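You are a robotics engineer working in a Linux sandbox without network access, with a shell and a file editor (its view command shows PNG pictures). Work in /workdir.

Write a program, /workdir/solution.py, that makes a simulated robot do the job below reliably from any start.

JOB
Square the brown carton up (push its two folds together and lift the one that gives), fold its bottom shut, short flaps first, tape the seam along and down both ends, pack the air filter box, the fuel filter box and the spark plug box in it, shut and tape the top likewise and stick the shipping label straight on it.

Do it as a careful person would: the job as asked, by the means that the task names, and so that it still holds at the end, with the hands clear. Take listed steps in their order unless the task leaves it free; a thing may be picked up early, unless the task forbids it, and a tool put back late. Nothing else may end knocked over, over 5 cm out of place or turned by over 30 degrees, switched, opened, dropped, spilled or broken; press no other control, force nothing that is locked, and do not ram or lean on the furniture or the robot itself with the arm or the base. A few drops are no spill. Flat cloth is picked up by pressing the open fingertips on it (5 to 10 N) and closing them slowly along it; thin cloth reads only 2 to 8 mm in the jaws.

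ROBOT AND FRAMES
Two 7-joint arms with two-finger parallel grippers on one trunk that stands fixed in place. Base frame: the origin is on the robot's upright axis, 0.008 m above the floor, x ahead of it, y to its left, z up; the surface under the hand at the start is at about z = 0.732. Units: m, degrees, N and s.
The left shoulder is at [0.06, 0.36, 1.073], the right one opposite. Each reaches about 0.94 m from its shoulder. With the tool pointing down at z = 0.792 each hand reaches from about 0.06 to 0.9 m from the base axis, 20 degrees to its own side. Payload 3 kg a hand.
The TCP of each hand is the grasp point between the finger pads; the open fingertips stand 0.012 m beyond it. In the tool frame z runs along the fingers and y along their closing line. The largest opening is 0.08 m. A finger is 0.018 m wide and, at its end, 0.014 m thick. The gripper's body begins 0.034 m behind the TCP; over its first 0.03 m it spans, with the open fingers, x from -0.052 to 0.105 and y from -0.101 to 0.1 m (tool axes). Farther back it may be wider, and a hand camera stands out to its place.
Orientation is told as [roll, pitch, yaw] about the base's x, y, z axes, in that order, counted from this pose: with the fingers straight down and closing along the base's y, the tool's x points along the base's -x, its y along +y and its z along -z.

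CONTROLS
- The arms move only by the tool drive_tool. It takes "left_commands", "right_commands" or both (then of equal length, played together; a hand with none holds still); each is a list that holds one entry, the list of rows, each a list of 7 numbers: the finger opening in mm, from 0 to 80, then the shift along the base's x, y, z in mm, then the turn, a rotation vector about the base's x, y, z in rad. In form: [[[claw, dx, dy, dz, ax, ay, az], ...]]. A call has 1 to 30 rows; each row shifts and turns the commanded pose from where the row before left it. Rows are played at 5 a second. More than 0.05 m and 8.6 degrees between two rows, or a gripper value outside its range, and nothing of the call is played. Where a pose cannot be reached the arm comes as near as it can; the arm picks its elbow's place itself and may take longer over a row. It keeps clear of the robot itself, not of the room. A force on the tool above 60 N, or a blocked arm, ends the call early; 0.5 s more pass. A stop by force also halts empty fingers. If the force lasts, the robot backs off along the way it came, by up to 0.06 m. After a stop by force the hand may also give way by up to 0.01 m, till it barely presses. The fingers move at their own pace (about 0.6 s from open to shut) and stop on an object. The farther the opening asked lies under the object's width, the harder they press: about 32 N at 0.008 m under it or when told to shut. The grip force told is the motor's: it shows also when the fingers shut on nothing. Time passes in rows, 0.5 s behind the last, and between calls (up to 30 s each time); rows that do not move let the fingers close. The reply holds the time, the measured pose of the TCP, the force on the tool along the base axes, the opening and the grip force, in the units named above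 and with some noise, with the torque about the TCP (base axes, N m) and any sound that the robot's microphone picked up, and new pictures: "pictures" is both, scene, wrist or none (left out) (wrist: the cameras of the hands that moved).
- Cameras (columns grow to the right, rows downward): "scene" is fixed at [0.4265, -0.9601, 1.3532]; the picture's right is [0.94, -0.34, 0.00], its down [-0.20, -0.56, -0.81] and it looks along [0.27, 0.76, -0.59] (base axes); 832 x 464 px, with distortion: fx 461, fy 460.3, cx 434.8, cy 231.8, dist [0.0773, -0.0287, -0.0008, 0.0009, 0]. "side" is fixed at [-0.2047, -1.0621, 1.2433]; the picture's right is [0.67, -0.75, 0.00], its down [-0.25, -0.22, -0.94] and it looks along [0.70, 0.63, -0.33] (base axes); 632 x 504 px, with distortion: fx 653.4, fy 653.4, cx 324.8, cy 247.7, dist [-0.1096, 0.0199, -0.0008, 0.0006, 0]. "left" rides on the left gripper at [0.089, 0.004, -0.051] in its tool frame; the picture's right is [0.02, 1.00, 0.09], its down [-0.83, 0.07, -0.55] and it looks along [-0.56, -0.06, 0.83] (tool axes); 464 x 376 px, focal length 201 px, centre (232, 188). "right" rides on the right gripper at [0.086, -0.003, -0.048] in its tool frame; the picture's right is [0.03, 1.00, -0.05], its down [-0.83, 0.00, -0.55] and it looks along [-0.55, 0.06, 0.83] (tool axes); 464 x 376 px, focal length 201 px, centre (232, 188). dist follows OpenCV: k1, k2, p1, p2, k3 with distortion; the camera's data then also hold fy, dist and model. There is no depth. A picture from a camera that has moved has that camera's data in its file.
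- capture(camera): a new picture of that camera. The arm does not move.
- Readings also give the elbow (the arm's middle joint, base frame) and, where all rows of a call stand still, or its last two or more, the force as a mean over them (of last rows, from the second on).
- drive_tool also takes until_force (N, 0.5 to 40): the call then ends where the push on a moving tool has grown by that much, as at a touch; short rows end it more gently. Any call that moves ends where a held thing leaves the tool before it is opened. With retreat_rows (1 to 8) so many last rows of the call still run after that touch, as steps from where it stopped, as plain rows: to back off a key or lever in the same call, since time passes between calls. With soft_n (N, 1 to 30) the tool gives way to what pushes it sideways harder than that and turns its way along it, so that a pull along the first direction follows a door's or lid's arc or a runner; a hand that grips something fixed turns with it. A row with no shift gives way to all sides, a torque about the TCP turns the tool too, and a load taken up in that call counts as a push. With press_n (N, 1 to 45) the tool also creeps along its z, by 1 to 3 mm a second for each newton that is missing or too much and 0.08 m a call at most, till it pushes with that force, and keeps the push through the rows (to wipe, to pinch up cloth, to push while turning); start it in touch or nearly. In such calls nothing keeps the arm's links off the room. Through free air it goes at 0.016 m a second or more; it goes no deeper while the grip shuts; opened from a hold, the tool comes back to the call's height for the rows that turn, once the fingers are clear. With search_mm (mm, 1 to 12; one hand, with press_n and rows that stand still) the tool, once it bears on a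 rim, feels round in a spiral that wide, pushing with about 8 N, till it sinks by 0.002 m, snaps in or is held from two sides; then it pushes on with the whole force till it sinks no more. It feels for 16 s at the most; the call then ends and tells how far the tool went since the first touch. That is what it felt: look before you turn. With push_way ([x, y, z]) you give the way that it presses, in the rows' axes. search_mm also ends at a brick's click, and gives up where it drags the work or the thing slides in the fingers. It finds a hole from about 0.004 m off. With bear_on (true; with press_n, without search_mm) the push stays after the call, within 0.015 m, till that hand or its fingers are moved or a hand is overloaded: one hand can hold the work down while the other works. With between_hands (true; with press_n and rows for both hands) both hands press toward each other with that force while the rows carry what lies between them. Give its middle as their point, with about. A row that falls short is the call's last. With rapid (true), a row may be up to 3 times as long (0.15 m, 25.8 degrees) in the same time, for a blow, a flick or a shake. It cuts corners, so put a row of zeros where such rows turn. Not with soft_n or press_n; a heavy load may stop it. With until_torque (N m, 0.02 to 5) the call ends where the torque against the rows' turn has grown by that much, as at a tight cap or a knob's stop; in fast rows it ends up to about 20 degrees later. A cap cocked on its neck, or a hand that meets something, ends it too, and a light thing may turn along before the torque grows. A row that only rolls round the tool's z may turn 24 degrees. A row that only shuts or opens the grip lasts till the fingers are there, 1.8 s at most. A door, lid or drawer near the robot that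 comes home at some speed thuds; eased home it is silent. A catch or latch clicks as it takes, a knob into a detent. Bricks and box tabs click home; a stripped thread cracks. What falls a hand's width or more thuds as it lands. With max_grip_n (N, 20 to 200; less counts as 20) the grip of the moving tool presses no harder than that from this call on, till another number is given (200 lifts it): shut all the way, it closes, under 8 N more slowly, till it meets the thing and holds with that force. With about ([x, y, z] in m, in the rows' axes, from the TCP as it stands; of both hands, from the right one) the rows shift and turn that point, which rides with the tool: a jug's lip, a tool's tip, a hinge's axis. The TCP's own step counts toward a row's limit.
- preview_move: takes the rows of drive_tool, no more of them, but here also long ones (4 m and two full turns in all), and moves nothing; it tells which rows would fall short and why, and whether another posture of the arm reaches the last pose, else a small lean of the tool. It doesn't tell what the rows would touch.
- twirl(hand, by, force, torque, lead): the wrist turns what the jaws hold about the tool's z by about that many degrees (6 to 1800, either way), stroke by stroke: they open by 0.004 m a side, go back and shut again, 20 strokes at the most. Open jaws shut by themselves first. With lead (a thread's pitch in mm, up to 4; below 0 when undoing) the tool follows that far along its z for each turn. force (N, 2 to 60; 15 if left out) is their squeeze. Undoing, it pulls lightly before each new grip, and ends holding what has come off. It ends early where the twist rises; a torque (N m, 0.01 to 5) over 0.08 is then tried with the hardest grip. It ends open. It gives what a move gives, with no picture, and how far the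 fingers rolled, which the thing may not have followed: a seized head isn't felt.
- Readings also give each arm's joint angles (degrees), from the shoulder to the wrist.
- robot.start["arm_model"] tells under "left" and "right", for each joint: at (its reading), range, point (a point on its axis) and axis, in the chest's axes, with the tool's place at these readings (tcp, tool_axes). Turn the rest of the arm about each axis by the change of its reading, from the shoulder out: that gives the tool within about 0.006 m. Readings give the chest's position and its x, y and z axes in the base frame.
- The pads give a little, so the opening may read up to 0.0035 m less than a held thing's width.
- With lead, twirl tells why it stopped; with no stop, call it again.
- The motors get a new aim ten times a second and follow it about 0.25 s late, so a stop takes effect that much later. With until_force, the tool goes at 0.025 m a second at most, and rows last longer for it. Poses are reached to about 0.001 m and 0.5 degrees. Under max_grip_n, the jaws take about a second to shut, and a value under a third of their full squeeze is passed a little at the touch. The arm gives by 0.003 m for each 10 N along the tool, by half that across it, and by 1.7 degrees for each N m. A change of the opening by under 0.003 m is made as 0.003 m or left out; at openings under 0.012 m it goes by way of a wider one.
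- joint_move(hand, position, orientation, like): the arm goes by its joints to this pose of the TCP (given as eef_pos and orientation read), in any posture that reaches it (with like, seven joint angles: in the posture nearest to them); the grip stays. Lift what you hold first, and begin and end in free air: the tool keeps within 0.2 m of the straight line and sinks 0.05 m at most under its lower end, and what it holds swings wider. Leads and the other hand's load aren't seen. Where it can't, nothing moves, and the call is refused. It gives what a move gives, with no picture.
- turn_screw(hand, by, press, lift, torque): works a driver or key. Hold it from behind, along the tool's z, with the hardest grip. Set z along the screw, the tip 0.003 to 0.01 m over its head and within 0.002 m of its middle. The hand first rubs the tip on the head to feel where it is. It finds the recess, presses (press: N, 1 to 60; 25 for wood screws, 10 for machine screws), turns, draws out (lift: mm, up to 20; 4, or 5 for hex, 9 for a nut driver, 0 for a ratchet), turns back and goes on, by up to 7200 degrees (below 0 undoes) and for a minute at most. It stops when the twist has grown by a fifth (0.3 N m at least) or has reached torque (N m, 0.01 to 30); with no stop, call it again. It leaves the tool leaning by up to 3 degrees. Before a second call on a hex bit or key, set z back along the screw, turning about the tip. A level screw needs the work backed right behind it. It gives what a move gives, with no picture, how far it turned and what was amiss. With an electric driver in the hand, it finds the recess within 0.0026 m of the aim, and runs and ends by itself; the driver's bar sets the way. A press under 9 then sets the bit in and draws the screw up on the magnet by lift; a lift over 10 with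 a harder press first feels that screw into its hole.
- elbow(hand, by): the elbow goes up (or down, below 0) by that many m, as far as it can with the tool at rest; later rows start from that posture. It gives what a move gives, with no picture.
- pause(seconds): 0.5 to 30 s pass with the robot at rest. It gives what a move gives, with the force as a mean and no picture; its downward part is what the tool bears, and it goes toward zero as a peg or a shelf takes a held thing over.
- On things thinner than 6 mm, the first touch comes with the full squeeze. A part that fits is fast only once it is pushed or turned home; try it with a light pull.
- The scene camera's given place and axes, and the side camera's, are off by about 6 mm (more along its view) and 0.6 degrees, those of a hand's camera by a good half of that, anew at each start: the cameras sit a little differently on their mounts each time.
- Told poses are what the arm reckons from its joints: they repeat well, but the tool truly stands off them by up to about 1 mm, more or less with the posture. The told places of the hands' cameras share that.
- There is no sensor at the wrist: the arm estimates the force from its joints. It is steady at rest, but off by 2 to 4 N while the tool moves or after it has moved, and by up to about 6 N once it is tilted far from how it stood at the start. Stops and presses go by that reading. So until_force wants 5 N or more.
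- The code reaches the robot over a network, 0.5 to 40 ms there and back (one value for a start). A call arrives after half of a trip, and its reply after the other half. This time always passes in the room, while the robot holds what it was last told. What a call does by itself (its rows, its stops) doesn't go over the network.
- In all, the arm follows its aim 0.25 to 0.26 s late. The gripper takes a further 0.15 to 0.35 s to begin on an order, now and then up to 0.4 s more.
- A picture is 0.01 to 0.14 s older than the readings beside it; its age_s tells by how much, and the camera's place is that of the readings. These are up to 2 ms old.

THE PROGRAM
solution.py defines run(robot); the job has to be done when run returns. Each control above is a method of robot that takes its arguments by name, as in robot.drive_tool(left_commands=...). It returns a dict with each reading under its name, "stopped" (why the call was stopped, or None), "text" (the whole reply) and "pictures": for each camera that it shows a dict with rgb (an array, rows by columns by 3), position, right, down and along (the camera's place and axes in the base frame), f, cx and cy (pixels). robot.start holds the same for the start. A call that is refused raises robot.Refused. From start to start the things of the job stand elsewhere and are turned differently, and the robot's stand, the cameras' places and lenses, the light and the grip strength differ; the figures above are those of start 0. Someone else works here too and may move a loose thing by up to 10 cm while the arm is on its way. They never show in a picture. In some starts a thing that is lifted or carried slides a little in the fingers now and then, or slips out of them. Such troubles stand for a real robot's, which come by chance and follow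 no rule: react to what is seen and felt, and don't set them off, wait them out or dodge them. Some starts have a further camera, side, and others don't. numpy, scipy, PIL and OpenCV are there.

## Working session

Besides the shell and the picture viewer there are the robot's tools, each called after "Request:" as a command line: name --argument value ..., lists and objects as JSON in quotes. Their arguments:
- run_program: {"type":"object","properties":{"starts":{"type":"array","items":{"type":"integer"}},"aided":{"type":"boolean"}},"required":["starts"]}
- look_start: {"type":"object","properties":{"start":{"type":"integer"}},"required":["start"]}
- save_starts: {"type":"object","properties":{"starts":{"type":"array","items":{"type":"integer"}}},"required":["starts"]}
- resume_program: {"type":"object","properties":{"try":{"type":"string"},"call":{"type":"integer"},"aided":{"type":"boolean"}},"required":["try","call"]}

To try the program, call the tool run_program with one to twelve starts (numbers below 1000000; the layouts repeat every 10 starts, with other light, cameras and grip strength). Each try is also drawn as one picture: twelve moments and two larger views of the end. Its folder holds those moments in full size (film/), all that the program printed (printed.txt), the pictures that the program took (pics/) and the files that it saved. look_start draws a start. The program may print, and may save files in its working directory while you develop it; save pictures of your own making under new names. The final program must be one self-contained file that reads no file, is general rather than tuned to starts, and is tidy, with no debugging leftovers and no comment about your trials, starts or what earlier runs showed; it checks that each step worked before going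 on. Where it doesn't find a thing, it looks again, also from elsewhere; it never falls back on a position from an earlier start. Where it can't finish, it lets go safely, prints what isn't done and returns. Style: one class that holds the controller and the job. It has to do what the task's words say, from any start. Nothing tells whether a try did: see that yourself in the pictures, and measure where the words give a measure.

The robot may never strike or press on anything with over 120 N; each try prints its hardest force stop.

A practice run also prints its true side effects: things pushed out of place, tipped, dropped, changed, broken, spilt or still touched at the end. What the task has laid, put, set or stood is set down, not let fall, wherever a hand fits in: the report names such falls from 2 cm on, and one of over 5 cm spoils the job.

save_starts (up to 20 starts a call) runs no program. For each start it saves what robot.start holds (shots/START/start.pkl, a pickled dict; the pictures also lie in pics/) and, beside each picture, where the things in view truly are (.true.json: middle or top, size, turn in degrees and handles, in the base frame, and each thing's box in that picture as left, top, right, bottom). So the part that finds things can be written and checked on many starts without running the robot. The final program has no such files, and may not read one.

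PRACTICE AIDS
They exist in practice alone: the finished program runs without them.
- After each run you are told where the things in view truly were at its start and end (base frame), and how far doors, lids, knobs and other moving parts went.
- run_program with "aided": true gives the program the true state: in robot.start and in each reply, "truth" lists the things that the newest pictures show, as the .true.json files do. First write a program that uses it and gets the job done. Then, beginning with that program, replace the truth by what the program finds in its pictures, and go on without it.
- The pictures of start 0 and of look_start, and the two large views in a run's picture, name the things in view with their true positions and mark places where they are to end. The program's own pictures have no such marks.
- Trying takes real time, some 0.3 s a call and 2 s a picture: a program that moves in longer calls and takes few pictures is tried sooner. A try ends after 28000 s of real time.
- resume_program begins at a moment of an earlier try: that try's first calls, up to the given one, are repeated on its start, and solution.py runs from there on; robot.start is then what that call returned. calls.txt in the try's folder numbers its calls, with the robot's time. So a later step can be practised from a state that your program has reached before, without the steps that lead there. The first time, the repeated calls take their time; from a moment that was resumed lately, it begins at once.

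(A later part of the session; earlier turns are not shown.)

```bash
cd /workdir && cat src/d_control.py src/e_seeing.py
```

```text
class CartonPacker:
    """The controller and the job. A step that fails raises RuntimeError."""

    def __init__(self, robot):
        self.robot = robot
        self.reading = robot.start
        self.heard = ''
        self.aimed = {hand: (*self.pose(hand), 80) for hand in HANDS}
        self.mount = {hand: within(inverse(self.pose(hand)), camera_pose(robot.start['pictures'][hand])) for hand in HANDS}
        self.camera_error = {hand: np.zeros(6) for hand in HANDS}
        self.balance = {}
        self.held = {}
        self.table = 0.74
        self.table_edges = []
        self.frames, self.boxes = {}, {}
        self.forms = {'carton': [2], 'gun': [], 'label': [], 'board': [], **{name: [1] for name in GOODS}}
        self.stances = dict.fromkeys(self.forms, 0)
        self.middle = 0
        self.squaring_place = self.work_place = self.gun_home = self.gun_rest = self.swept = None

    # ------------------------------------------------------------ readings

    def call(self, control, **arguments):
        try:
            reply = getattr(self.robot, control)(**arguments)
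        except self.robot.Refused as refusal:
            raise RuntimeError(f'{control} was refused: {refusal}') from None
        if 'left_eef_pos' in reply:
            self.reading = reply
        self.heard += ' '.join(line for line in reply['text'].splitlines() if 'heard' in line)
        return reply

    def pose(self, hand):
        turned = Rotation.from_euler('xyz', self.reading[hand + '_orientation'], degrees=True)
        return np.array(self.reading[hand + '_eef_pos']), turned.as_matrix() @ TOOL_DOWN

    def joints(self, hand):
        return np.radians(self.reading[hand + '_joint angles'])

    def force(self, hand):
        return np.array(self.reading[hand + '_ft_force'])

    def torque(self, hand):
        return np.array(self.reading[hand + '_ft_torque'])

    def gap(self, hand):
        return self.reading[hand + '_finger_gap']

    # ------------------------------------------------------------ motion

    def move(self, paths, step=0.04, swing=8.0, hold=0, **options):
        """Takes the hands through their waypoints together. Returns whether a guard stopped them."""
        rows = {hand: [] for hand in paths}
        aimed = dict(self.aimed)
        for i in range(max(map(len, paths.values()))):
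            goals = {hand: path[min(i, len(path) - 1)] for hand, path in paths.items()}
            legs = {hand: (goal[0] - aimed[hand][0], rotvec(goal[1] @ aimed[hand][1].T)) for hand, goal in goals.items()}
            count = int(np.ceil(max(max(np.linalg.norm(shift) / step, np.degrees(np.linalg.norm(spin)) / swing, 1)
                                    for shift, spin in legs.values()) - 1e-6))
            for hand, (shift, spin) in legs.items():
                aimed[hand] = (*goals[hand], aimed[hand][2])[:3]
                rows[hand] += [np.r_[aimed[hand][2], shift * 1000 / count, spin / count].tolist()] * count
        for hand in paths:
            rows[hand] += [[float(aimed[hand][2])] + [0.0] * 6] * hold
        self.aimed = aimed
        for first in range(0, len(rows[hand]), 30):
            reply = self.call('drive_tool', **{h + '_commands': [rows[h][first:first + 30]] for h in paths}, **options)
            why = reply['stopped']
            for hand in HANDS:
                if why or hand + ' hand out of reach' in reply['text']:
                    self.aimed = {**self.aimed, hand: (*self.pose(hand), aimed[hand][2])}
            if why and 'left the tool' in why:
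                self.lose_load()
                raise RuntimeError('it slipped out of the fingers')
            if why and 'until_force' in options and 'limit' not in why:
                return True
            if why:
                raise RuntimeError(why.split(' (the readings')[0])
        for hand in paths:
            if (np.linalg.norm(self.aimed[hand][0] - aimed[hand][0]) > 0.012
                    or np.linalg.norm(rotvec(self.aimed[hand][1] @ aimed[hand][1].T)) > 0.1):
                raise RuntimeError(f'the {hand} hand fell short of its aim')
        return False

    def lose_load(self):
        """What was held is taken to lie under the hand until it is found again."""
        for hand, (name, grip) in self.held.items():
            self.note(name, level_frame(*place_of(within(self.pose(hand), inverse(grip))), self.table))
        self.held = {}

    def nudge(self, hand, by, **options):
        return self.move({hand: [shifted(self.aimed[hand], by)]}, **options)

    def grip(self, hand, opening, force=200):
        self.move({hand: [opened(self.aimed[hand], opening)]}, hold=2, max_grip_n=force)

    def obstacles(self, *left_out):
        return [box for name, boxes in self.boxes.items() if name not in left_out for box in boxes]

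    def arm(self, hand, joints):
        """The spheres of an arm with what it holds, for each row of joints."""
        load = ()
        if hand in self.held:
            name, grip = self.held[hand]
            load = np.vstack([filled(within(inverse(grip), box)) for box in self.model(name, self.forms[name])[2]])
        return arm_spheres(hand, joints, self.aimed[hand][2], load)

    def raised(self, hand, pose, level):
        """The pose lifted to a level, and drawn toward the shoulder as far as reach asks."""
        if level <= pose[0][2]:
            return pose
        lifted = shifted(pose, (level - pose[0][2]) * Z)
        choices = [shifted(lifted, unit((SHOULDER[hand] - pose[0]) * LEVEL) * d) for d in np.arange(0, 0.13, 0.01)]
        return choices[np.argmax(np.isfinite(easiest(hand, choices)[1]))]

    def route(self, hand, path):
        """The lowest way to the start of a path that is clear, or else the clearest, and its distance from the other arm."""
        now, other = self.joints(hand), self.arm(OTHER[hand], self.joints(OTHER[hand])[None])[0]
        obstacles = self.obstacles(*[name for name, _ in self.held.values()])

        def way(leave, arrive):
            up, over = self.raised(hand, self.aimed[hand], leave), self.raised(hand, path[0], arrive)
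            begin = now if leave <= self.aimed[hand][0][2] else first_posture(hand, [up], now, 10)
            joints = np.linspace(begin, first_posture(hand, [over] + path, now), 25)
            spheres, (places, axes) = self.arm(hand, joints), arm_frames(hand, joints)[1]
            if hand in self.held:
                sag = (np.linspace(up[0], over[0], 25) - places) * Z
                places, spheres[..., :3] = places + sag, spheres[..., :3] + sag[:, None]
            whole = np.vstack([*spheres, spheres[-1] + np.r_[path[0][0] - over[0], 0]])[:, None]
            distance = (np.linalg.norm(whole[..., :3] - other[:, :3], axis=-1) - whole[..., 3] - other[:, 3]).min()
            room = min(clearance(spheres, obstacles), (spheres[..., 2] - spheres[..., 3]).min() - self.table + 0.01)
            return min(room, 0.025) + min(distance, 0.025), distance, up, list(zip(places, axes))[3:-1:3] + [over], joints[-1]

        levels, ways = self.table + np.r_[0, np.arange(0.12, 0.5, 0.04)], []
        for level in levels:
            ways.append(way(level, level))
            if ways[-1][0] == 0.05:
                break
        top = np.argmax([merit for merit, *_ in ways])
        lower = (way(*ends) for low in levels[:top] for ends in ((levels[top], low), (low, levels[top])) if hand in self.held)
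        return next((choice for choice in lower if choice[0] >= ways[top][0]), ways[top])[1:]

    def travel(self, hand, path, beside=False):
        """Goes through free air to the start of a path. The other arm makes way, unless it works beside this one."""
        path = [(*path[i], self.aimed[hand][2])[:3] for i in np.unique(np.linspace(0, len(path) - 1, 5).astype(int))]
        distance, up, across, posture = self.route(hand, path)
        for aside in () if beside else (0.42, 0.7):
            if distance < 0.05:
                self.retire(OTHER[hand], aside)
                distance, up, across, posture = self.route(hand, path)
        if up[0][2] > self.aimed[hand][0][2] + 0.001:
            self.move({hand: [up]})
        if hand in self.held or apart(up, across[-1]) < 0.05 or not self.swing_to(hand, across[-1], posture):
            if distance < 0:
                raise RuntimeError('the arms are in each other\'s way')
            self.move({hand: across if apart(up, across[-1]) > 0.05 else across[-1:]}, step=0.025)
        if apart(self.aimed[hand], path[0]) > 0.0001 or self.aimed[hand][2] != path[0][2]:
            self.move({hand: [path[0]]})

    def swing_to(self, hand, pose, posture):
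        angles = Rotation.from_matrix(pose[1] @ TOOL_DOWN).as_euler('xyz', degrees=True)
        try:
            reply = self.call('joint_move', hand=hand, position=pose[0].tolist(), orientation=angles.tolist(),
                              like=np.degrees(posture).tolist())
        except RuntimeError:
            return False
        self.aimed[hand] = opened(self.pose(hand) if reply['stopped'] else pose, self.aimed[hand][2])
        if reply['stopped']:
            raise RuntimeError(reply['stopped'])
        return True

    def travel_both(self, paths):
        self.travel('left', paths['left'])
        self.travel('right', paths['right'], beside=True)

    def retire(self, hand, aside=0.42):
        self.travel(hand, [(np.array([0.45, aside * SIDE[hand], 1.04]), TOOL_DOWN, 80)], beside=True)

    # ------------------------------------------------------------ seeing

    def picture(self, hand):
        picture = self.call('capture', camera=hand)['pictures'][hand]
        return self.developed(dict(picture, hand=hand, told=camera_pose(picture), tool=self.pose(hand),
                                   gap=self.gap(hand), other=self.joints(OTHER[hand])))

    def developed(self, view):
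        """The view with what is known of its camera's place and colours applied."""
        hand = view['hand']
        gain, offset = self.balance.get(hand, (1, 0))
        view = dict(view, camera=corrected(view['told'], self.camera_error[hand]), smooth=view['rgb'].astype(np.float32),
                    tones=(tones(view['rgb']) * gain + offset).astype(np.float32))
        return dict(view, free=unhidden(view, arm_spheres(OTHER[hand], view['other'][None])[0]))

    def view_from(self, hand, eye, target, body=None):
        """A view of a target from as near to a place as the arm gets, with the hand on the given side of its camera."""
        home = unit((SHOULDER[hand] - eye) * LEVEL)
        if body is None:
            body = home if unit(target - eye)[2] < -0.9 else (target - eye) * LEVEL
        poses = []
        for place in eye + np.arange(0, 0.4, 0.02)[:, None] * home:
            camera = aim(target - place, np.cross(body, target - place)) @ turn(X, -11)
            poses.append(opened(within((place, camera), inverse(self.mount[hand])), 80))
        self.travel(hand, [poses[np.argmin(easiest(hand, poses)[1] + 0.15 * np.arange(len(poses)))]])
        return self.picture(hand)

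    def balance_colours(self, views):
        """Scales each camera's tones so that the table and the card read the same in both."""
        places = GRID[(np.abs(GRID[..., 0] - 0.77) < 0.17) & (np.abs(GRID[..., 1] + 0.27) < 0.55)][::5] + self.table * Z
        for hand in HANDS:
            values = np.vstack([sample(tones(view['rgb']), pixels)[sample(view['free'], pixels) > 0.99]
                                for view in views if view['hand'] == hand for pixels in [project(view, places)]])
            table = np.median(values[values[:, 0] < np.percentile(values[:, 0], 45)], axis=0)
            warm = values[values[:, 0] > table[0] + 0.5]
            card = np.median(warm[warm[:, 0] >= np.percentile(warm[:, 0], 25)], axis=0) if len(warm) > 50 else table + 0.95 * X
            gain = np.array([0.95 / (card[0] - table[0])] * 2 + [1])
            middle = np.r_[(table + card)[:2] / 2, table[2]]
            self.balance[hand] = gain, [0.14, 0.06, 0] - gain * middle
        return [self.developed(view) for view in views]

    def find_table_edges(self, views):
        """The front, left and right edges, each as (inward normal, offset)."""
        chart = footprints(views, 'table', [self.table])
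        chart[footprints(views, 'card', [self.table]) > 0] = 0

        def edge(yaw, cells):
            normal = turn(Z, yaw) @ X
            depth = np.round(GRID[cells] @ normal / CELL).astype(int)
            behind = np.cumsum(np.bincount(depth - depth.min(), chart[cells])[::-1])[::-1]
            return behind.max(), yaw, normal, (depth.min() + behind.argmax()) * CELL

        middle = (GRID[..., 0] < 0.85) & (np.abs(GRID[..., 1] + 0.25) < 0.45)
        _, yaw, normal, offset = max((edge(yaw, middle) for yaw in np.arange(-30, 30.1, 0.5)), key=lambda e: e[0])
        strip = np.abs(GRID @ normal - offset - 0.17) < 0.15
        self.table_edges = [(normal, offset), edge(yaw - 90, strip & (GRID[..., 1] > -0.2))[2:],
                            edge(yaw + 90, strip & (GRID[..., 1] < -0.2))[2:]]

    def inset(self, points):
        """How far inside the table's edges the points lie."""
        return np.min([points @ normal - offset for normal, offset in self.table_edges], axis=0)

    def model(self, name, form):
        """The colour of a thing, the parts of it that have that colour, and the room that it takes.

        The form of a box is its scale, that of the carton the angle of its walls and then those of its upper flaps.
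        A thing's stance is 0 while it lies flat, 1 on its edge and 2 on its end.
        """
        if name == 'label':
            return 'white', [LABEL_SHEET], [LABEL_SHEET, FEEDER_BODY]
        if name == 'board':
            return 'pale', [BOARD_FACE], [BOARD_FACE]
        if name == 'gun' and self.stances[name]:
            return 'tape', *[[within(GUN_ON_EDGE, part) for part in parts] for parts in ([GUN_HANDLE, *GUN_TAPE], GUN_BODY)]
        if name == 'gun':
            return 'red', GUN_RED_PARTS, GUN_BODY
        if name in GOODS:
            box = block(GOODS[name][[[0, 1, 2], [0, 2, 1], [1, 2, 0]][self.stances[name]]] * form[0])
            return name, [box], [box]
        panels = standing_carton(self.middle, form[0], form[1:]) if self.middle else lying_carton(form[0])
        return 'card', panels, panels

    def note(self, name, frame, form=None):
        self.frames[name] = frame
        self.forms[name] = np.array(self.forms[name] if form is None else form, float)
        self.boxes[name] = [within(frame, box) for box in self.model(name, self.forms[name])[2]]

    def search(self, name, views):
        """The rough x, y and yaw of a thing anywhere on the table, and how clearly it shows."""
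        on_table = (self.inset(GRID) > -0.02) & (GRID @ self.table_edges[0][0] - self.table_edges[0][1] < 0.7)
        colour, parts, _ = self.model(name, self.forms[name])

        def chart(colour, *heights):
            return footprints(views, colour, self.table + np.array(heights))

        if name == 'label':
            white, dark = chart('white', FEEDER[2]), chart('dark', FEEDER[2])
            rim = [block((0.1, 0.016, 0), LABEL_OVERHANG, y) for y in (-0.05, 0.05)]
            return best_place(lambda yaw: on_table * (mean_under(white, stencil(parts, yaw))
                                                      + mean_under(dark, stencil(rim, yaw))) / 2, np.arange(-90, 90, 6))
        if name == 'board':
            pale, table = chart('pale', 0), chart('table', 0)
            foot, before = ([block((0.02, 0.42, 0), x)] for x in (0.01, -0.01))
            beside = [block((0.02, 0.03, 0), 0.01, y) for y in (-0.23, 0.23)]
            return best_place(lambda yaw: on_table * (2 * mean_under(pale, stencil(foot, yaw)) + sum(
                mean_under(table, stencil(zone, yaw)) for zone in (before, beside))) / 4, np.arange(-45, 46, 2))
        points = np.vstack([corners(box) for box in parts])
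        if name == 'gun':
            shows, yaws = chart(colour, 0.048), np.arange(-180, 180, 5)
            if self.stances[name]:
                parts = [block((0.126, 0.028, 0), 0.005), block((0.16, 0.048, 0), 0.16)]
        else:
            if name == 'carton' and self.middle:
                points = points[points[:, 2] < self.middle + LID]
                points[:, :2] = np.clip(points[:, :2], [-END_WALL, -SIDE_WALL], [END_WALL, SIDE_WALL])
            shows, yaws = chart(colour, 0.003, points[:, 2].max()), np.arange(-180, 0, 4 if name == 'carton' else 7.5)
            parts = [block(np.ptp(points, axis=0), *(points.min(0) + points.max(0))[:2] / 2)]
        return best_place(lambda yaw: on_table * stands_out(shows, parts, yaw), yaws)

    def shape(self, name, values):
        frame = level_frame(*values[:3], self.table)
        return [within(frame, box) for box in self.model(name, values[3:3 + len(self.forms[name])])[1]]

    def locate(self, name, views):
        """Fits a thing to the views: as it lay last, or else as it shows best. Returns whether it was found."""
        form, last, stance = self.forms[name], self.frames.get(name), self.stances[name]
        spread = [0.02, 0.02, 10, *([0.05] if name in GOODS else [5, 20, 20, 20, 20])[:len(form)]]

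        def fit(place):
            values, share, _ = fit_outline(views, lambda values: self.shape(name, values), self.model(name, form)[0], [*place, *form], spread)
            return share * (name not in GOODS or abs(values[3] - 1) < 0.18), self.stances[name], values

        fits = [fit(place_of(last)) if last else (0, stance, None)]
        for self.stances[name] in STANCES.get(name, [0]) if fits[0][0] < 0.8 else ():
            place, score = self.search(name, views)
            if last and name in ('carton', *GOODS):
                place[2] = wrap(place[2], place_of(last)[2], 180)
            if score > 0.2:
                fits.append(fit(place))
        share, found, values = max(fits, key=lambda fit: fit[0] + 0.05 * (fit is fits[0]) + 0.05 * (fit[1] == stance))
        self.stances[name] = found if share > 0.5 else stance
        if share > 0.5:
            self.note(name, level_frame(*values[:3], self.table), values[3:])
        return share > 0.5

    def check_grip(self, hand, views):
        """Sees how a thing truly lies between the fingers, where it can slide and swing."""
        name, grip = self.held[hand]
        colour, parts = ('tape', GUN_TAPE) if name == 'gun' else self.model(name, self.forms[name])[:2]

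        def slipped(values):
            return grip[0] + [values[0], 0, values[1]], turn(Y, values[2]) @ grip[1], grip[2]

        def shape(values):
            return [within(within(self.pose(hand), inverse(slipped(values))), part) for part in parts]

        spread = [0.015, 0.002 if name == 'gun' else 0.008, 10]
        values, share, _ = max((fit_outline(views, shape, colour, [0, 0, swing], spread, (24, 14, 7, 4, 3)) for swing in (0, -15, 15)),
                               key=lambda fit: fit[1] - abs(fit[0][2]) / 100)
        if share < 0.3:
            raise RuntimeError(f'the {name} does not show in the hand')
        self.held[hand] = name, slipped(values)

    def overview(self, shift=0.0):
        """Views of the whole table from above."""
        eyes = [(hand, np.array([0.7 - abs(shift), y + shift, 1.16]))
                for hand, y in (('right', -0.66), ('left', 0.0), ('left', 0.3), ('right', -0.33))]
        return [self.view_from(hand, eye, eye + 0.2 * X - Z) for hand, eye in eyes]

    def flanking_views(self, name):
        """A view of a thing's last place from either side."""
        middle = np.mean([box[0] for box in self.boxes[name]], axis=0)
        return [self.view_from(hand, middle + [-0.12, 0.22 * SIDE[hand], 0.25], middle) for hand in HANDS]

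    def find(self, name, views=None):
        """Looks for a thing in the given views, then round its last place, then over the whole table."""
        if not (views and self.locate(name, views)
                or name in self.frames and self.locate(name, self.flanking_views(name))
                or any(self.locate(name, self.overview(shift)) for shift in (0.06, -0.1))):
            raise RuntimeError(f'the {name} is not to be found')

    def calibrate_cameras(self):
        """Finds how the cameras truly sit on the hands, from views of the flat carton."""
        frame, views = self.frames['carton'], []
        for hand in HANDS:
            end = frame[0] + frame[1] @ X * (WIDTH / 2 - 0.1 * SIDE[hand])
            for eye, body in (((-0.03, 0, 0.34), (-1, 0.3, 0)), ((-0.08, 0.04, 0.2), (1, 0, 0)), ((-0.02, 0.15, 0.15), (0, -1, 0))):
                mirror = np.array([1, SIDE[hand], 1])
                views.append(self.view_from(hand, end + eye * mirror, end, body * mirror))

        def camera(view, values):
            return corrected(view['told'], values[4:].reshape(2, 6)[HANDS.index(view['hand'])])

        self.find('carton', views)
        values, share, _ = fit_outline(views, lambda values: self.shape('carton', values), 'card',
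                                       [*place_of(self.frames['carton']), *self.forms['carton'], *np.zeros(12)],
                                       [0.02, 0.02, 5, 1] + ([0.004] * 3 + [0.007] * 3) * 2, (16, 9, 5, 3, 3), camera)
        if share < 0.6:
            raise RuntimeError('the views of the carton do not agree')
        self.camera_error = dict(zip(HANDS, values[4:].reshape(2, 6)))
        self.note('carton', level_frame(*values[:3], self.table), values[3:4])
```

```bash
cd /workdir && cat src/f_planning.py src/g_handling.py
```

```text
    # ------------------------------------------------------------ planning

    def burden(self, frame, paths, room, footing):
        """How hard some work is at a place, and the spheres that it sweeps there."""
        swept, strain = [placed_spheres(frame, room)], 0
        for hand, path in placed(frame, paths).items():
            joints, strains = easiest(hand, path, 40)
            strain = max(strain, min(strains.max(), 10 + np.isinf(strains).sum()))
            swept.append(arm_spheres(hand, joints[np.isfinite(strains)]).reshape(-1, 4))
        swept = np.vstack(swept)
        tight = max(0.03 - clearance(swept, self.obstacles('carton', *GOODS)), 0)
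        overhang = max(0.005 - self.inset(corners(within(frame, footing))).min(), 0)
        return strain + (tight / 0.02) ** 2 + (overhang / 0.025) ** 2, swept

    def best_place_for(self, work, places, reluctance):
        """The place that suits some work best: the best of the given ones, and then of those next to it."""
        def cost(place):
            return self.burden(level_frame(*place, self.table), *work)[0] + reluctance(place)

        best = min(places, key=cost)
        for steps in ((0.015, 0.025, 5), (0.007, 0.012, 2.5)):
            best = min((np.add(best, np.multiply(steps, way)) for way in itertools.product((0, -1, 1), repeat=3)), key=cost)
        return level_frame(*best, self.table)

    def choose_places(self):
        """Where the carton is squared up and where it is closed: within reach of both arms and clear of all that stays."""
        squaring, closing = squaring_work(), closing_work()
        now, flat = self.frames['carton'], filled(FLAT_CARTON, 0.006)
        fixed = self.obstacles('carton', *GOODS)
        room = min(clearance(placed_spheres(now, flat), fixed), 0.015)

        def slide(place):
            return np.vstack([placed_spheres(blend(now, level_frame(*place, self.table), share), flat) for share in (0.2, 0.5, 1)])

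        def sliding(place):
            far = np.linalg.norm((np.array(place) - place_of(now)) / (0.5, 0.5, 60))
            return far + 0.3 * (far > 0.001) + (max(room - clearance(slide(place), fixed), 0) / 0.006) ** 2

        self.work_place = self.best_place_for(closing, itertools.product((0.62, 0.65, 0.68), np.arange(-0.25, 0.16, 0.05), (-20, -10)),
                                              lambda place: (place[1] + 0.08) ** 2 * 8 + ((place[2] + 14) / 25) ** 2)
        places = itertools.product((0.64, 0.68, 0.72), np.arange(-0.2, 0.21, 0.05), (-105, -93, -81, -69))
        self.squaring_place = self.best_place_for(squaring, [place_of(now), *places], sliding)
        self.swept = np.vstack([self.burden(self.work_place, *closing)[1], self.burden(self.squaring_place, *squaring)[1],
                                slide(place_of(self.squaring_place))])
        self.swept = self.swept[self.swept[:, 2] - self.swept[:, 3] < self.table + 0.09]

    def grips(self, name):
        """The ways to take a thing, as (hand, waypoint in its frame, reluctance); those without reluctance suit its use."""
        tilts = (0, -15, 15, -24, 24, -32, 32)
        middle, _, half = self.model(name, self.forms[name])[1][0]
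        if name == 'gun':
            return [('right', shifted(gun_grip(lean, tilt), (middle[2] - GUN_HEIGHT) * Z), abs(lean - 8) / 100 + abs(tilt) / 40)
                    for lean in (8, -15, 30) for tilt in tilts]
        variants = [(27, tilt, 0) for tilt in tilts] + [(lean, 0, 0) for lean in (0, 45)]
        variants += [(45, tilt, skew) for tilt in tilts[:5] for skew in (-25, 25)]
        return [(hand, box_grip(2 * half, way, lean, tilt, skew), abs(lean - 27) / 200 + abs(tilt) / 40 + abs(skew) / 40)
                for hand in HANDS for way in (1, -1) for lean, tilt, skew in variants]

    def grip_costs(self, grips, frame, obstacles):
        """How hard each grip is for a thing that lies at a place."""
        costs = []
        for hand, grip, reluctance in grips:
            point = within(frame, grip)
            joints, strain = easiest(hand, [point, shifted(point, 0.05 * Z)], 60)
            spheres = arm_spheres(hand, joints, grip[2])
            room = min(clearance(spheres, obstacles), (spheres[:, :-4, 2] - spheres[:, :-4, 3]).min() - self.table)
            costs.append(strain.max() + reluctance + (max(0.01 - room, 0) / 0.01) ** 2)
        return np.array(costs)

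    def release(self, name, hand, grip, frame):
        """How hard it is to set a thing down at a place, and the tool's pose there. What doesn't lie flat is tipped over."""
        body = np.vstack([corners(box) for box in self.model(name, self.forms[name])[2]]) - grip[0]
        tilts = (0, -15, 15, -24, 24) if not self.stances[name] else (-38,) if name == 'gun' else (-44, 44)
        grips = [(hand, shifted(settled(grip, tilt), -(grip[0][2] + (body @ turn(X, tilt)[2]).min()) * Z), abs(tilt) / 20) for tilt in tilts]
        costs = self.grip_costs(grips, frame, self.obstacles(name))
        return costs.min(), grips[costs.argmin()][1]

    def free_places(self, near, radius):
        """Places on the table that are free so far around, the nearest first."""
        places = GRID[::6, ::6].reshape(-1, 3) + self.table * Z
        places = places[(self.inset(places) > radius) & (places[:, 0] < 0.9)]
        return (place for place in places[np.argsort(np.linalg.norm(places - near, axis=1))]
                if clearance(np.r_[place, radius], self.obstacles()) > 0)

    def awkwardness(self, name, frame):
        """How badly a place suits a thing that has to stay out of the way and be taken later."""
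        boxes = [within(frame, box) for box in self.model(name, self.forms[name])[2]]
        inside = self.inset(np.vstack([corners(box) for box in boxes])).min()
        cost = (max(0.02 - min(clearance(self.swept, boxes), inside + 0.01), 0) / 0.012) ** 2
        if cost > 4:
            return cost
        later = [within(self.work_place, box) for box in standing_carton(LID, 90, (-55, 0, -55, 0))]
        proper = [grip for grip in self.grips(name) if not grip[2]]
        return cost + min(self.grip_costs(proper, frame, self.obstacles(name, 'carton') + later).min(), 4)

    def parking_place(self, name):
        """A good place for a thing that it can be carried to from where it lies."""
        grips, others, now = self.grips(name), self.obstacles(name), self.frames[name]
        here = self.grip_costs(grips, now, others)
        usable = np.argsort(here)[:8]
        own = np.vstack([filled(box) for box in self.model(name, self.forms[name])[2]])
        best = np.inf, now
        for place in self.free_places(now[0], 0.0 if name == 'gun' else 0.04):
            far = 2 * np.linalg.norm(place - now[0])
            if far + here.min() > best[0]:
                break
            for yaw in np.arange(-90, 91, 30):
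                frame = place, turn(Z, yaw) @ now[1]
                cost = far + abs(yaw) / 600 + (max(0.03 - clearance(placed_spheres(frame, own), others), 0) / 0.012) ** 2
                cost += self.awkwardness(name, frame) if cost < min(best[0], 4) else np.inf
                if cost + here.min() < min(best[0], 6):
                    there = self.grip_costs([(grips[i][0], settled(grips[i][1]), 0) for i in usable], frame, others)
                    best = min(best, (cost + np.maximum(here[usable], there).min(), frame), key=lambda choice: choice[0])
        return best[1]

    # ------------------------------------------------------------ handling

    def touch(self, hand, way, force=6):
        """Moves on till the tool meets something, and returns where it stands then."""
        if not self.nudge(hand, way, step=0.003, until_force=force):
            raise RuntimeError(f'the {hand} hand felt nothing')
        self.nudge(hand, 0.001 * unit(way), hold=1)
        return self.pose(hand)[0]

    def take(self, name, bias):
        """Grips a thing and lifts it; a bias adds to the cost of each way to take it. Returns the hand."""
        for _ in range(5):
            grips = self.grips(name)
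            costs = self.grip_costs(grips, self.frames[name], self.obstacles(name)) + [bias(*grip) for grip in grips]
            if not np.isfinite(costs.min()):
                raise RuntimeError(f'the {name} is out of reach')
            hand, grip, _ = grips[costs.argmin()]
            planned = within(self.frames[name], grip)
            self.travel(hand, [opened(self.raised(hand, planned, planned[0][2] + 0.09), 80), planned])
            self.find(name, [self.picture(hand)])
            grip = self.grips(name)[costs.argmin()][1]
            goal = within(self.frames[name], grip)
            if apart(goal, planned) < 0.025 and apart(goal, self.aimed[hand]) < 0.16:
                break
        self.move({hand: [shifted(goal, 0.03 * Z)]})
        if self.move({hand: [goal]}, until_force=10):
            raise RuntimeError(f'the fingers met something over the {name}')
        width = 2 * self.model(name, self.forms[name])[1][0][2][1]
        self.grip(hand, 0, 200 if name == 'gun' else 20)
        if not width - 0.008 < self.gap(hand) < width + 0.022:
            raise RuntimeError(f'the fingers missed the {name}')
        self.held[hand] = name, settled(grip)
        self.nudge(hand, 0.025 * Z, step=0.01)
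        return hand

    def put(self, hand, frame):
        """Sets what a hand holds down on the table, and looks where it has come to lie."""
        name, grip = self.held[hand]
        goal = opened(within(frame, self.release(name, hand, grip, frame)[1]), 0)
        self.travel(hand, [shifted(goal, 0.03 * Z), goal])
        self.move({hand: [shifted(goal, -0.001 * Z)]}, step=0.004, until_force=8)
        self.let_go(hand, 80 if self.stances[name] else grip[2])
        self.note(name, frame)
        away = shifted(self.aimed[hand], 0.015 * Z - 0.025 * goal[1][:, 2])
        self.move({hand: [away, opened(self.raised(hand, away, goal[0][2] + 0.09), 80)]}, hold=1)
        self.find(name, [self.picture(hand)])

    def let_go(self, hand, opening):
        self.grip(hand, opening)
        self.held.pop(hand, None)

    def relocate(self, name, frame):
        self.put(self.take(name, lambda hand, grip, _: self.release(name, hand, grip, frame)[0]), frame)

    def park(self, name):
        """Sees to it that a thing lies flat, out of the way and handy."""
        self.find(name)
        for _ in range(4):
            awkward = self.awkwardness(name, self.frames[name])
            better = self.parking_place(name) if awkward > 0.8 else self.frames[name]
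            if not self.stances[name] and self.awkwardness(name, better) > awkward - 0.4:
                return
            self.relocate(name, better)

    def back_off(self):
        """Draws the hands back and up. What they hold is put back, or else lowered till it rests on something."""
        for hand in HANDS:
            with contextlib.suppress(RuntimeError):
                if self.aimed[hand][2] == 0 and hand not in self.held:
                    self.grip(hand, min(1000 * self.gap(hand) + 20, 80))
                self.nudge(hand, 0.02 * Z - 0.04 * self.aimed[hand][1][:, 2], step=0.015)
        for hand, (name, _) in list(self.held.items()):
            with contextlib.suppress(RuntimeError):
                self.put(hand, self.frames[name])
        for hand in list(self.held):
            with contextlib.suppress(RuntimeError):
                self.nudge(hand, (self.table - self.aimed[hand][0][2]) * Z, until_force=7)
            self.let_go(hand, 70)

    def attempt(self, step, *arguments, tries=4):
        """Each step begins by looking, so one that fails is begun again."""
        for left in reversed(range(tries)):
            try:
                return step(*arguments)
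            except RuntimeError as trouble:
                print(f'{step.__name__}: {trouble}')
                self.back_off()
                if not left:
                    raise RuntimeError(trouble) from None
```

```bash
cd /workdir && cat src/h_job.py
```

```text
    # ------------------------------------------------------------ the job

    def survey(self):
        views = self.balance_colours(self.overview())
        self.find_table_edges(views)
        for name in self.forms:
            self.find(name, views)
        spot = next(self.free_places(np.array([0.6, -0.1, self.table]), 0.045))
        hand = 'left' if spot[1] > 0 else 'right'
        probes = [(hand, (TIP * Z, turn(Z, yaw) @ TOOL_DOWN, 15), 0) for yaw in range(-90, 90, 30)]
        probe = probes[self.grip_costs(probes, (spot, np.eye(3)), self.obstacles()).argmin()][1]
        self.travel(hand, [shifted(probe, spot + 0.03 * Z)])
        self.table = self.touch(hand, -0.06 * Z)[2] - TIP
        self.nudge(hand, 0.06 * Z)
        self.find_table_edges(views)
        for name in self.forms:
            self.find(name, views)
        self.gun_home = self.frames['gun']

    def make_room(self):
        self.choose_places()
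        for name in sorted(('gun', *GOODS), key=lambda name: self.grip_costs(self.grips(name), self.frames[name], self.obstacles(name)).min()):
            if self.awkwardness(name, self.frames[name]) > 0.8:
                self.attempt(self.park, name)

    def slide_carton(self):
        """Draws the flat carton under a hand's fingertips to where both arms reach its folds."""
        work, goal = squaring_work(), self.squaring_place
        for _ in range(4):
            now = self.frames['carton']
            if apart(now, goal) < 0.03 and self.burden(now, *work)[0] < self.burden(goal, *work)[0] + 0.4:
                return
            presses = [(hand, (x * X + (3 * CARD + TIP) * Z, aim(sin(lean) * Y - cos(lean) * Z, -Y), 80), abs(x - WIDTH / 2) * 5 + lean / 100)
                       for hand in HANDS for x in (0.035, WIDTH / 2, 0.115) for lean in (0, 20)]
            hand, press, _ = presses[sum(self.grip_costs(presses, frame, self.obstacles('carton')) for frame in (now, goal)).argmin()]
            self.retire(OTHER[hand])
            self.find('carton', [self.view_from(hand, within(now, press)[0] + 0.3 * Z, within(now, press)[0])])
            path = [within(blend(self.frames['carton'], goal, share), press) for share in np.linspace(0, 1, 6)]
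            self.travel(hand, [shifted(path[0], 0.02 * Z)] + path)
            depth = self.touch(hand, -0.04 * Z, 8)[2] - path[0][0][2] - 0.002
            self.move({hand: [shifted(point, depth * Z) for point in path]}, step=0.01, swing=2)
            self.nudge(hand, 0.04 * Z, step=0.01)
            self.note('carton', goal)
            self.find('carton', [self.view_from(hand, path[-1][0] + 0.3 * Z, path[-1][0])])

    def square_up(self):
        self.find('carton')
        angle = self.forms['carton'][0]
        paths = placed(self.frames['carton'], raising_paths(min(angle, 89)))
        outward = {hand: -SIDE[hand] * self.frames['carton'][1] @ X for hand in HANDS}
        for hand in HANDS:
            start = shifted(paths[hand][0], 0.008 * outward[hand])
            self.travel(hand, [shifted(start, 0.008 * Z)] + paths[hand], beside=hand == 'right')
            if hand == 'left' or angle < 6:
                lowest = min((start[1] @ [x, 0, TIP])[2] for x in (-TIP_HALF, TIP_HALF))
                error = self.touch(hand, -0.025 * Z)[2] + lowest - self.table
                paths[hand] = [shifted(point, error * Z) for point in paths[hand]]
                self.nudge(hand, 0.005 * Z)
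        self.move({hand: path[:3] for hand, path in paths.items()}, step=0.003, hold=1)
        self.move({hand: path[2:] for hand, path in paths.items()}, step=0.014, hold=1)
        self.move({'left': [shifted(paths['left'][-1], out * outward['left'] + up * Z) for out, up in ((0.015, 0.015), (0.06, 0.16), (0.2, 0.24))]})
        beyond = [at_lifted_fold(a, 0, 0.006 * sin(a)) for a in (*range(95, 131, 5), 133)]
        self.move(placed(self.frames['carton'], {'right': beyond}), step=0.02)
        self.call('pause', seconds=30)
        self.move(placed(self.frames['carton'], {'right': [at_lifted_fold(a, 0, 0.004) for a in (*range(130, 94, -5), 92)]}), step=0.02, hold=1)
        self.nudge('right', 0.06 * Z, step=0.01)
        self.note('carton', self.frames['carton'], [88])
        self.find('carton')
        if abs(self.forms['carton'][0] - 90) > 7:
            raise RuntimeError('the carton has not stayed square')

    def tip_over(self, axis, half, begin, first_roll, height, goal, end):
        """Clamps the carton between the hands at a point, gives it a quarter turn, and sets that point down in a goal frame."""
        frame = self.frames['carton']
        start = placed(frame, clamping_paths(axis, half, [(begin, first_roll, gap) for gap in (0.03, 0.012, -0.008)]))
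        turning = joined(*[placed(blend(frame, goal, share), clamping_paths(axis, half, [
            ((begin + (end - begin) * share) * LEVEL + height * Z, first_roll - 90 * share, -0.008)])) for share in np.linspace(0, 1, 21)])
        finish = placed(goal, clamping_paths(axis, half, [(end + 0.0005 * Z, first_roll - 90, gap) for gap in (-0.008, 0.012, 0.03)]))
        self.travel_both(joined(start, turning, finish))
        free = {hand: self.force(hand) for hand in HANDS}
        self.move(start, step=0.006, hold=2)
        if sum((free[hand] - self.force(hand)) @ frame[1] @ axis * SIDE[hand] for hand in HANDS) < 10:
            raise RuntimeError('the hands do not feel the carton between them')
        self.move(turning, step=0.014)
        self.move(finish, step=0.007)

    def stand_on_flaps(self):
        """Stands the tube up with its bottom flaps on top."""
        if not self.middle:
            angle = self.forms['carton'][0]
            goal = within(self.work_place, (0 * X, turn(Z, -QUARTER_TURN)))
            self.tip_over(X, ON_END, WIDTH / 2 * cos(angle) * X + ON_SIDE * Z, 20, 0.17, goal, ON_FLAPS * Z)
            self.middle = ON_FLAPS
            self.note('carton', goal, [angle, 0, 0, 0, 0])
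        self.find('carton')

    def turn_lengthwise(self):
        """Takes the tube by its long flaps, turns it to its place and trues its corners."""
        for _ in range(4):
            frame, skew = self.frames['carton'], WIDTH / 2 * cos(self.forms['carton'][0])
            if apart(frame, self.work_place) < 0.012 and abs(skew) < 0.0016:
                return
            turning = joined(*[placed(blend(frame, self.work_place, share), {
                hand: [shifted(path[0], -SIDE[hand] * skew * share * X)] for hand, path in pinching_paths(0.003, 0).items()})
                for share in np.linspace(0, 1, 20)])
            self.travel_both(joined(placed(frame, pinching_paths(0.04, 40)), turning))
            if self.move(placed(frame, pinching_paths(0, 40)), until_force=8):
                raise RuntimeError('a finger came down on a flap')
            self.move(placed(frame, pinching_paths(0, 0)), hold=2, max_grip_n=20)
            if min(map(self.gap, HANDS)) < 0.001:
                raise RuntimeError('the fingers missed a flap')
            self.move(turning, hold=2)
            for rise, opening in ((-0.003, 0), (-0.003, 40), (0.04, 40)):
                self.move({hand: [opened(shifted(path[-1], rise * Z), opening)] for hand, path in turning.items()}, hold=1)
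            self.note('carton', self.work_place, [90, *self.forms['carton'][1:]])
            self.find('carton')

    def work_flaps(self, make_paths, *legs, dwell=0):
        """Takes both hands to the first stage of some work on two flaps and through its legs, resting before the last."""
        paths = [placed(self.frames['carton'], make_paths(self.middle, stages)) for stages in legs]
        self.travel_both(joined(*paths))
        for leg in paths[:-1]:
            if self.move(leg, until_force=24):
                raise RuntimeError('a flap does not give')
        self.call('pause', seconds=dwell)
        self.move(paths[-1], step=0.012)

    def spread_long_flaps(self):
        """Bends the long flaps outward, so that the hands get in between them."""
        angle, *flaps = self.forms['carton']
        if max(flaps[::2]) > -35:
            inside = -0.014 - FLAP * sin(max(*flaps[::2], 0))
            self.work_flaps(long_flap_paths, [(inside, 0.095, 20), (inside, 0.05, 20)] + [pulling_out(a) for a in range(0, 91, 10)],
                            [pulling_out(a) for a in range(80, 29, -10)] + [(0.03, 0.13, 20)], dwell=20)
            self.note('carton', self.frames['carton'], [angle, -50, flaps[1], -50, flaps[3]])
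            self.find('carton')
            if max(self.forms['carton'][1::2]) > -35:
                raise RuntimeError('a long flap has not stayed out')

    def fold_short_flaps(self):
        """Bends the short flaps far enough in for them to spring back to level."""
        self.spread_long_flaps()
        angle, *flaps = self.forms['carton']
        first = min(*flaps[1::2], 60)
        fold = [(a, np.interp(a, (0, 90), (0.05, 0.03)), 0) for a in np.linspace(first, 155, 17)]
        self.work_flaps(short_flap_paths, [(first, 0.1, 0.01), (first, 0.05, 0.01)] + fold,
                        [(a, 0.03, 0) for a in range(145, 69, -10)] + [(20, 0.1, 0)], dwell=30)
        self.note('carton', self.frames['carton'], [angle, flaps[0], 90, flaps[2], 90])
        self.find('carton')

    def fold_long_flaps(self):
        angle, *flaps = self.forms['carton']
        fold = [pushing_in(a) for a in np.linspace(min(flaps[::2]) - 12, 98, 16)]
        self.work_flaps(long_flap_paths, [(fold[0][0] + 0.03, 0.09, 45), (fold[0][0] + 0.02, *fold[0][1:])] + fold,
                        [pushing_in(a) for a in range(90, 29, -10)] + [(0.05, 0.12, 30)], dwell=25)
        self.note('carton', self.frames['carton'], [angle, 50, 90, 50, 90])
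        self.find('carton')
        if min(self.forms['carton'][1::2]) < 38:
            raise RuntimeError('a long flap has not stayed in')

    def view_carton(self, hand, eye, target, body=None):
        """A view whose places are told from the middle of the lid."""
        origin, axes = shifted(self.frames['carton'], (self.middle + LID) * Z)
        return self.view_from(hand, origin + axes @ eye, origin + axes @ target, None if body is None else axes @ body)

    def gun_path(self, *stages):
        grip = opened(self.held['right'][1], 0)
        return placed(self.frames['carton'], {'right': [within(gun_at(self.middle, *stage), grip) for stage in stages]})

    def lid_path(self, *stages):
        return placed(self.frames['carton'], {'left': [on_lid(self.middle, *stage) for stage in stages]})

    def fetch_gun(self):
        self.park('gun')
        self.gun_rest = self.frames['gun']
        self.take('gun', lambda hand, grip, reluctance: np.inf if reluctance else 0)
        self.travel('right', self.gun_path((0.15, 0.075, 96), (0.15, -0.05, 96), (-0.05, 0, 42), (-0.122, -0.045, 42))['right'])
        self.find('carton', [self.view_carton('left', eye, -0.06 * Z) for eye in ((-0.12, 0.2, 0.16), (-0.24, 0.02, 0.15))])
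        self.check_grip('right', [self.view_carton('left', (-0.1, 0.01, 0.2), (0.15, 0, 0.11), Z)])

    def lay_tape(self):
        """Draws tape up the far end, along the seam and down the near end, while the left hand holds the flaps down."""
        self.travel('left', self.lid_path((-0.08, 0, 0.05))['left'], beside=True)
        self.move(self.lid_path((-0.08, 0, -0.0127)), step=0.008, hold=1)
        self.move(self.gun_path((0.155, 0.04, 96), (0.15, -0.05, 96)))
        self.heard = ''
        self.move(self.gun_path((0.119, -0.05, 96)), step=0.004, hold=2)
        self.move(self.gun_path((0.119, -0.004, 96), (0.122, 0.005, 96), (0.119, 0.012, 96), (0.11, 0.013, 96),
                                (0.105, 0.008, 96), (0.02, 0.008, 96)), step=0.005)
        if 'rip' not in self.heard:
            raise RuntimeError('the tape has not taken hold')
        self.move(self.lid_path((-0.08, 0, 0.04), (-0.08, 0.2, 0.05)), step=0.015)
        self.move(self.gun_path(*np.linspace((0.02, 0.008, 96), (-0.05, 0.005, 42), 25)))
        self.travel('left', self.lid_path((0.04, 0.17, 0.055, 26))['left'], beside=True)
        self.move(self.lid_path((0.04, 0.05, 0.025, 26)))
        self.move(self.lid_path((0.04, 0.05, -0.009, 26)), step=0.005, hold=1)
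        self.move(self.gun_path((-0.112, 0.005, 42), (-0.122, 0.008, 42), (-0.131, 0.004, 42), (-0.131, -0.006, 42),
                                (-0.1185, -0.01, 42), (-0.1185, -0.048, 42)), step=0.004)
        for slope in range(48, 73, 6):
            if 'snap' not in self.heard:
                self.move(self.gun_path((-0.121, -0.048, slope)), swing=2, hold=2)
        self.move(self.gun_path((-0.16, -0.045, 60)), step=0.005)
        self.move(self.lid_path((0.04, 0.05, 0.04, 26), (0, 0.25, 0.06, 26)), step=0.02)
        self.note('carton', self.frames['carton'], [self.forms['carton'][0], 90, 90, 90, 90])

    def lay_gun_down(self, frame):
        if self.held:
            self.put('right', frame)
        else:
            self.find('gun')
        for _ in range(3):
            if self.stances['gun'] or apart(self.frames['gun'], frame) > 0.015:
                self.relocate('gun', frame)

    def tape_shows(self):
        """Whether the long flaps lie shut and a strip stands out from the card along the seam and down both ends."""
        views = [self.view_carton(hand, (-0.2 * SIDE[hand], 0, 0.11), -0.08 * SIDE[hand] * X) for hand in HANDS]
        self.find('carton', views)
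        origin, axes = shifted(self.frames['carton'], (self.middle + LID) * Z)
        for line in [np.linspace(-0.1 * X, 0.1 * X, 21)] + [np.linspace((x, 0, -0.012), (x, 0, -0.04), 8) for x in (-ON_END, ON_END)]:
            points, shows = origin + (line[:, None] + np.outer((-0.04, -0.01, 0.01, 0.04), Y)) @ axes.T, False
            for view in views if line[0, 2] == 0 else [views[int(line[0, 0] > 0)]]:
                tone = sample(view['tones'], project(view, points))
                shows |= np.linalg.norm(tone[:, [1, 2]] - tone[:, [0, 3]], axis=-1).min(1) > 0.1
            if shows.mean() < 0.7:
                return False
        return min(self.forms['carton'][1::2]) > 80

    def tape_seam(self):
        self.attempt(self.fetch_gun)
        self.lay_tape()
        self.attempt(self.lay_gun_down, self.gun_rest)
        if not self.tape_shows():
            raise RuntimeError('the tape does not lie as it should')

    def turn_over(self):
        self.find('carton')
        angle = self.forms['carton'][0]
        for stance, (begin, roll, height, end), middle, form in (
                (ON_FLAPS, (ON_FLAPS * Z, 45, 0.185, ON_END * Z), ON_END, [angle, 90, 90, 90, 90]),
                (ON_END, (ON_END * Z - 0.035 * X, 62, 0.16, (LID + 0.035) * Z), LID, [180 - angle, 0, 0, 0, 0])):
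            if self.middle == stance:
                self.tip_over(-Y, ON_SIDE, begin, roll, height, self.work_place, end)
                self.middle = middle
                self.note('carton', self.work_place, form)
                self.find('carton')

    def packing_path(self, name, hand, grip):
        under = self.boxes['air filter box'][0][2][2] * 2 if name == 'fuel filter box' else 0.005
        facing = 0 * X, turn(Z, 180 * (grip[1][0, 0] < 0))
        return [within(within(self.frames['carton'], pose), within(facing, opened(grip, 0)))
                for pose in packing_poses(name, hand, 2 * CARD + under)]

    def pack(self, name):
        def bias(hand, grip, reluctance):
            return np.inf if reluctance else easiest(hand, self.packing_path(name, hand, grip))[1].max()

        self.park(name)
        hand = self.take(name, bias)
        self.travel(hand, self.packing_path(name, hand, self.held[hand][1]))
        views = [self.picture(hand)]
        self.check_grip(hand, views)
        self.find('carton', views)
        grip = self.held[hand][1]
        path = self.packing_path(name, hand, grip)
        self.move({hand: path[:1]})
        if self.move({hand: path}, step=0.01, swing=3, until_force=9) and apart(self.aimed[hand], path[-1]) > 0.012:
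            raise RuntimeError(f'the {name} met something on its way in')
        self.let_go(hand, 1000 * self.gap(hand) + 12)
        self.note(name, level_frame(*place_of(within(self.aimed[hand], inverse(grip))), within(path[-1], inverse(grip))[0][2] - 0.006))
        self.move({hand: [opened(shifted(point, 0.025 * Z), self.aimed[hand][2]) for point in path[:0:-1]]}, step=0.01, swing=4)
        self.move({hand: [opened(path[0], 80)]})
        self.picture(hand)

    def label_place(self):
        return within(self.frames['carton'], (0.025 * Y + 2 * LID * Z, np.eye(3)))

    def peel_label(self):
        """Takes the label off its feeder. Returns the hand, and the side that its camera is on."""
        def cost(choice):
            hand, way = choice
            return max(self.grip_costs([(hand, point, 0) for point in path], frame, self.obstacles(name)).max() for name, frame, path in (
                ('label', self.frames['label'], peeling_path(way)), ('carton', self.label_place(), laying_path(way))))

        for _ in range(4):
            planned = self.frames['label']
            hand, way = min(itertools.product(HANDS, (1, -1)), key=cost)
            top = planned[0] + FEEDER[2] * Z
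            views = [self.view_from(hand, top + 0.2 * Z - 0.08 * X, top)]
            self.find('label', views)
            self.travel(hand, [within(self.frames['label'], point) for point in peeling_path(way)])
            planned = self.frames['label']
            self.find('label', [self.picture(hand)])
            if apart(planned, self.frames['label']) < 0.008:
                break
        path = [within(self.frames['label'], point) for point in peeling_path(way)]
        if self.move({hand: path[:3]}, until_force=10):
            raise RuntimeError('the fingers met the feeder')
        self.grip(hand, 0, 20)
        self.move({hand: path[3:]}, step=0.006)
        return hand, way

    def stick_label(self):
        self.find('carton')
        hand, way = self.peel_label()
        other = OTHER[hand]
        self.hanging = hand
        self.travel(hand, [within(self.label_place(), point) for point in laying_path(way)])
        self.find('carton', [self.view_carton(other, (0, -0.22 * SIDE[hand], 0.2), 0 * X)])
        path = [within(self.label_place(), point) for point in laying_path(way)]
        pins = [within(self.label_place(), pinning(other, rise)) for rise in (0.04, -0.005)]
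        self.move({hand: path}, step=0.005)
        self.travel(other, [shifted(pins[0], 0.1 * SIDE[other] * Y), *pins], beside=True)
        self.move({other: pins[:1]})
        self.move({other: pins[1:]}, step=0.004, hold=1)
        self.grip(hand, 16)
        back = -self.frames['carton'][1] @ X
        self.nudge(hand, 0.06 * back, step=0.003)
        self.nudge(hand, 0.08 * back + 0.05 * Z, step=0.01)
        self.move({other: pins[:1]}, step=0.005)

    def press_label(self):
        self.retire('left')
        place = self.label_place()
        presses = [within(place, (x * X + (TIP + rise) * Z, TOOL_DOWN, 36)) for x in (0.04, 0, -0.04) for rise in (0.04, -0.007, 0.02)]
        self.travel('right', presses)
        for i in range(0, len(presses), 3):
            self.move({'right': presses[i:i + 2]}, step=0.006, hold=3)
            self.move({'right': presses[i + 2:i + 3]}, step=0.006)
        self.view_carton('right', (0, -0.03, 0.24), 0 * X)

    def steps(self):
        return [('finding the things', self.survey),
                ('making room', self.make_room),
                ('drawing the carton near', self.slide_carton),
                ('checking the cameras', self.calibrate_cameras),
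                ('squaring the carton up', self.square_up),
                ('standing it bottom up', self.stand_on_flaps),
                ('turning it lengthwise', self.turn_lengthwise),
                ('folding the short bottom flaps', self.fold_short_flaps),
                ('folding the long bottom flaps', self.fold_long_flaps),
                ('taping the bottom', self.tape_seam),
                ('turning the carton over', self.turn_over),
                ('opening its top', self.spread_long_flaps),
                *[('packing the ' + name, self.pack, name) for name in GOODS],
                ('folding the short top flaps', self.fold_short_flaps),
                ('folding the long top flaps', self.fold_long_flaps),
                ('taping the top', self.tape_seam),
                ('sticking the label on', self.stick_label),
                ('pressing the label down', self.press_label),
                ]

    def run(self):
        steps = self.steps()
        for i, (_, *step) in enumerate(steps):
            try:
                self.attempt(*step)
            except RuntimeError:
                print('Not done:', ', '.join(name for name, *_ in steps[i:]))
                return
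        print('The carton is packed, taped and labelled.')


def run(robot):
    CartonPacker(robot).run()
```

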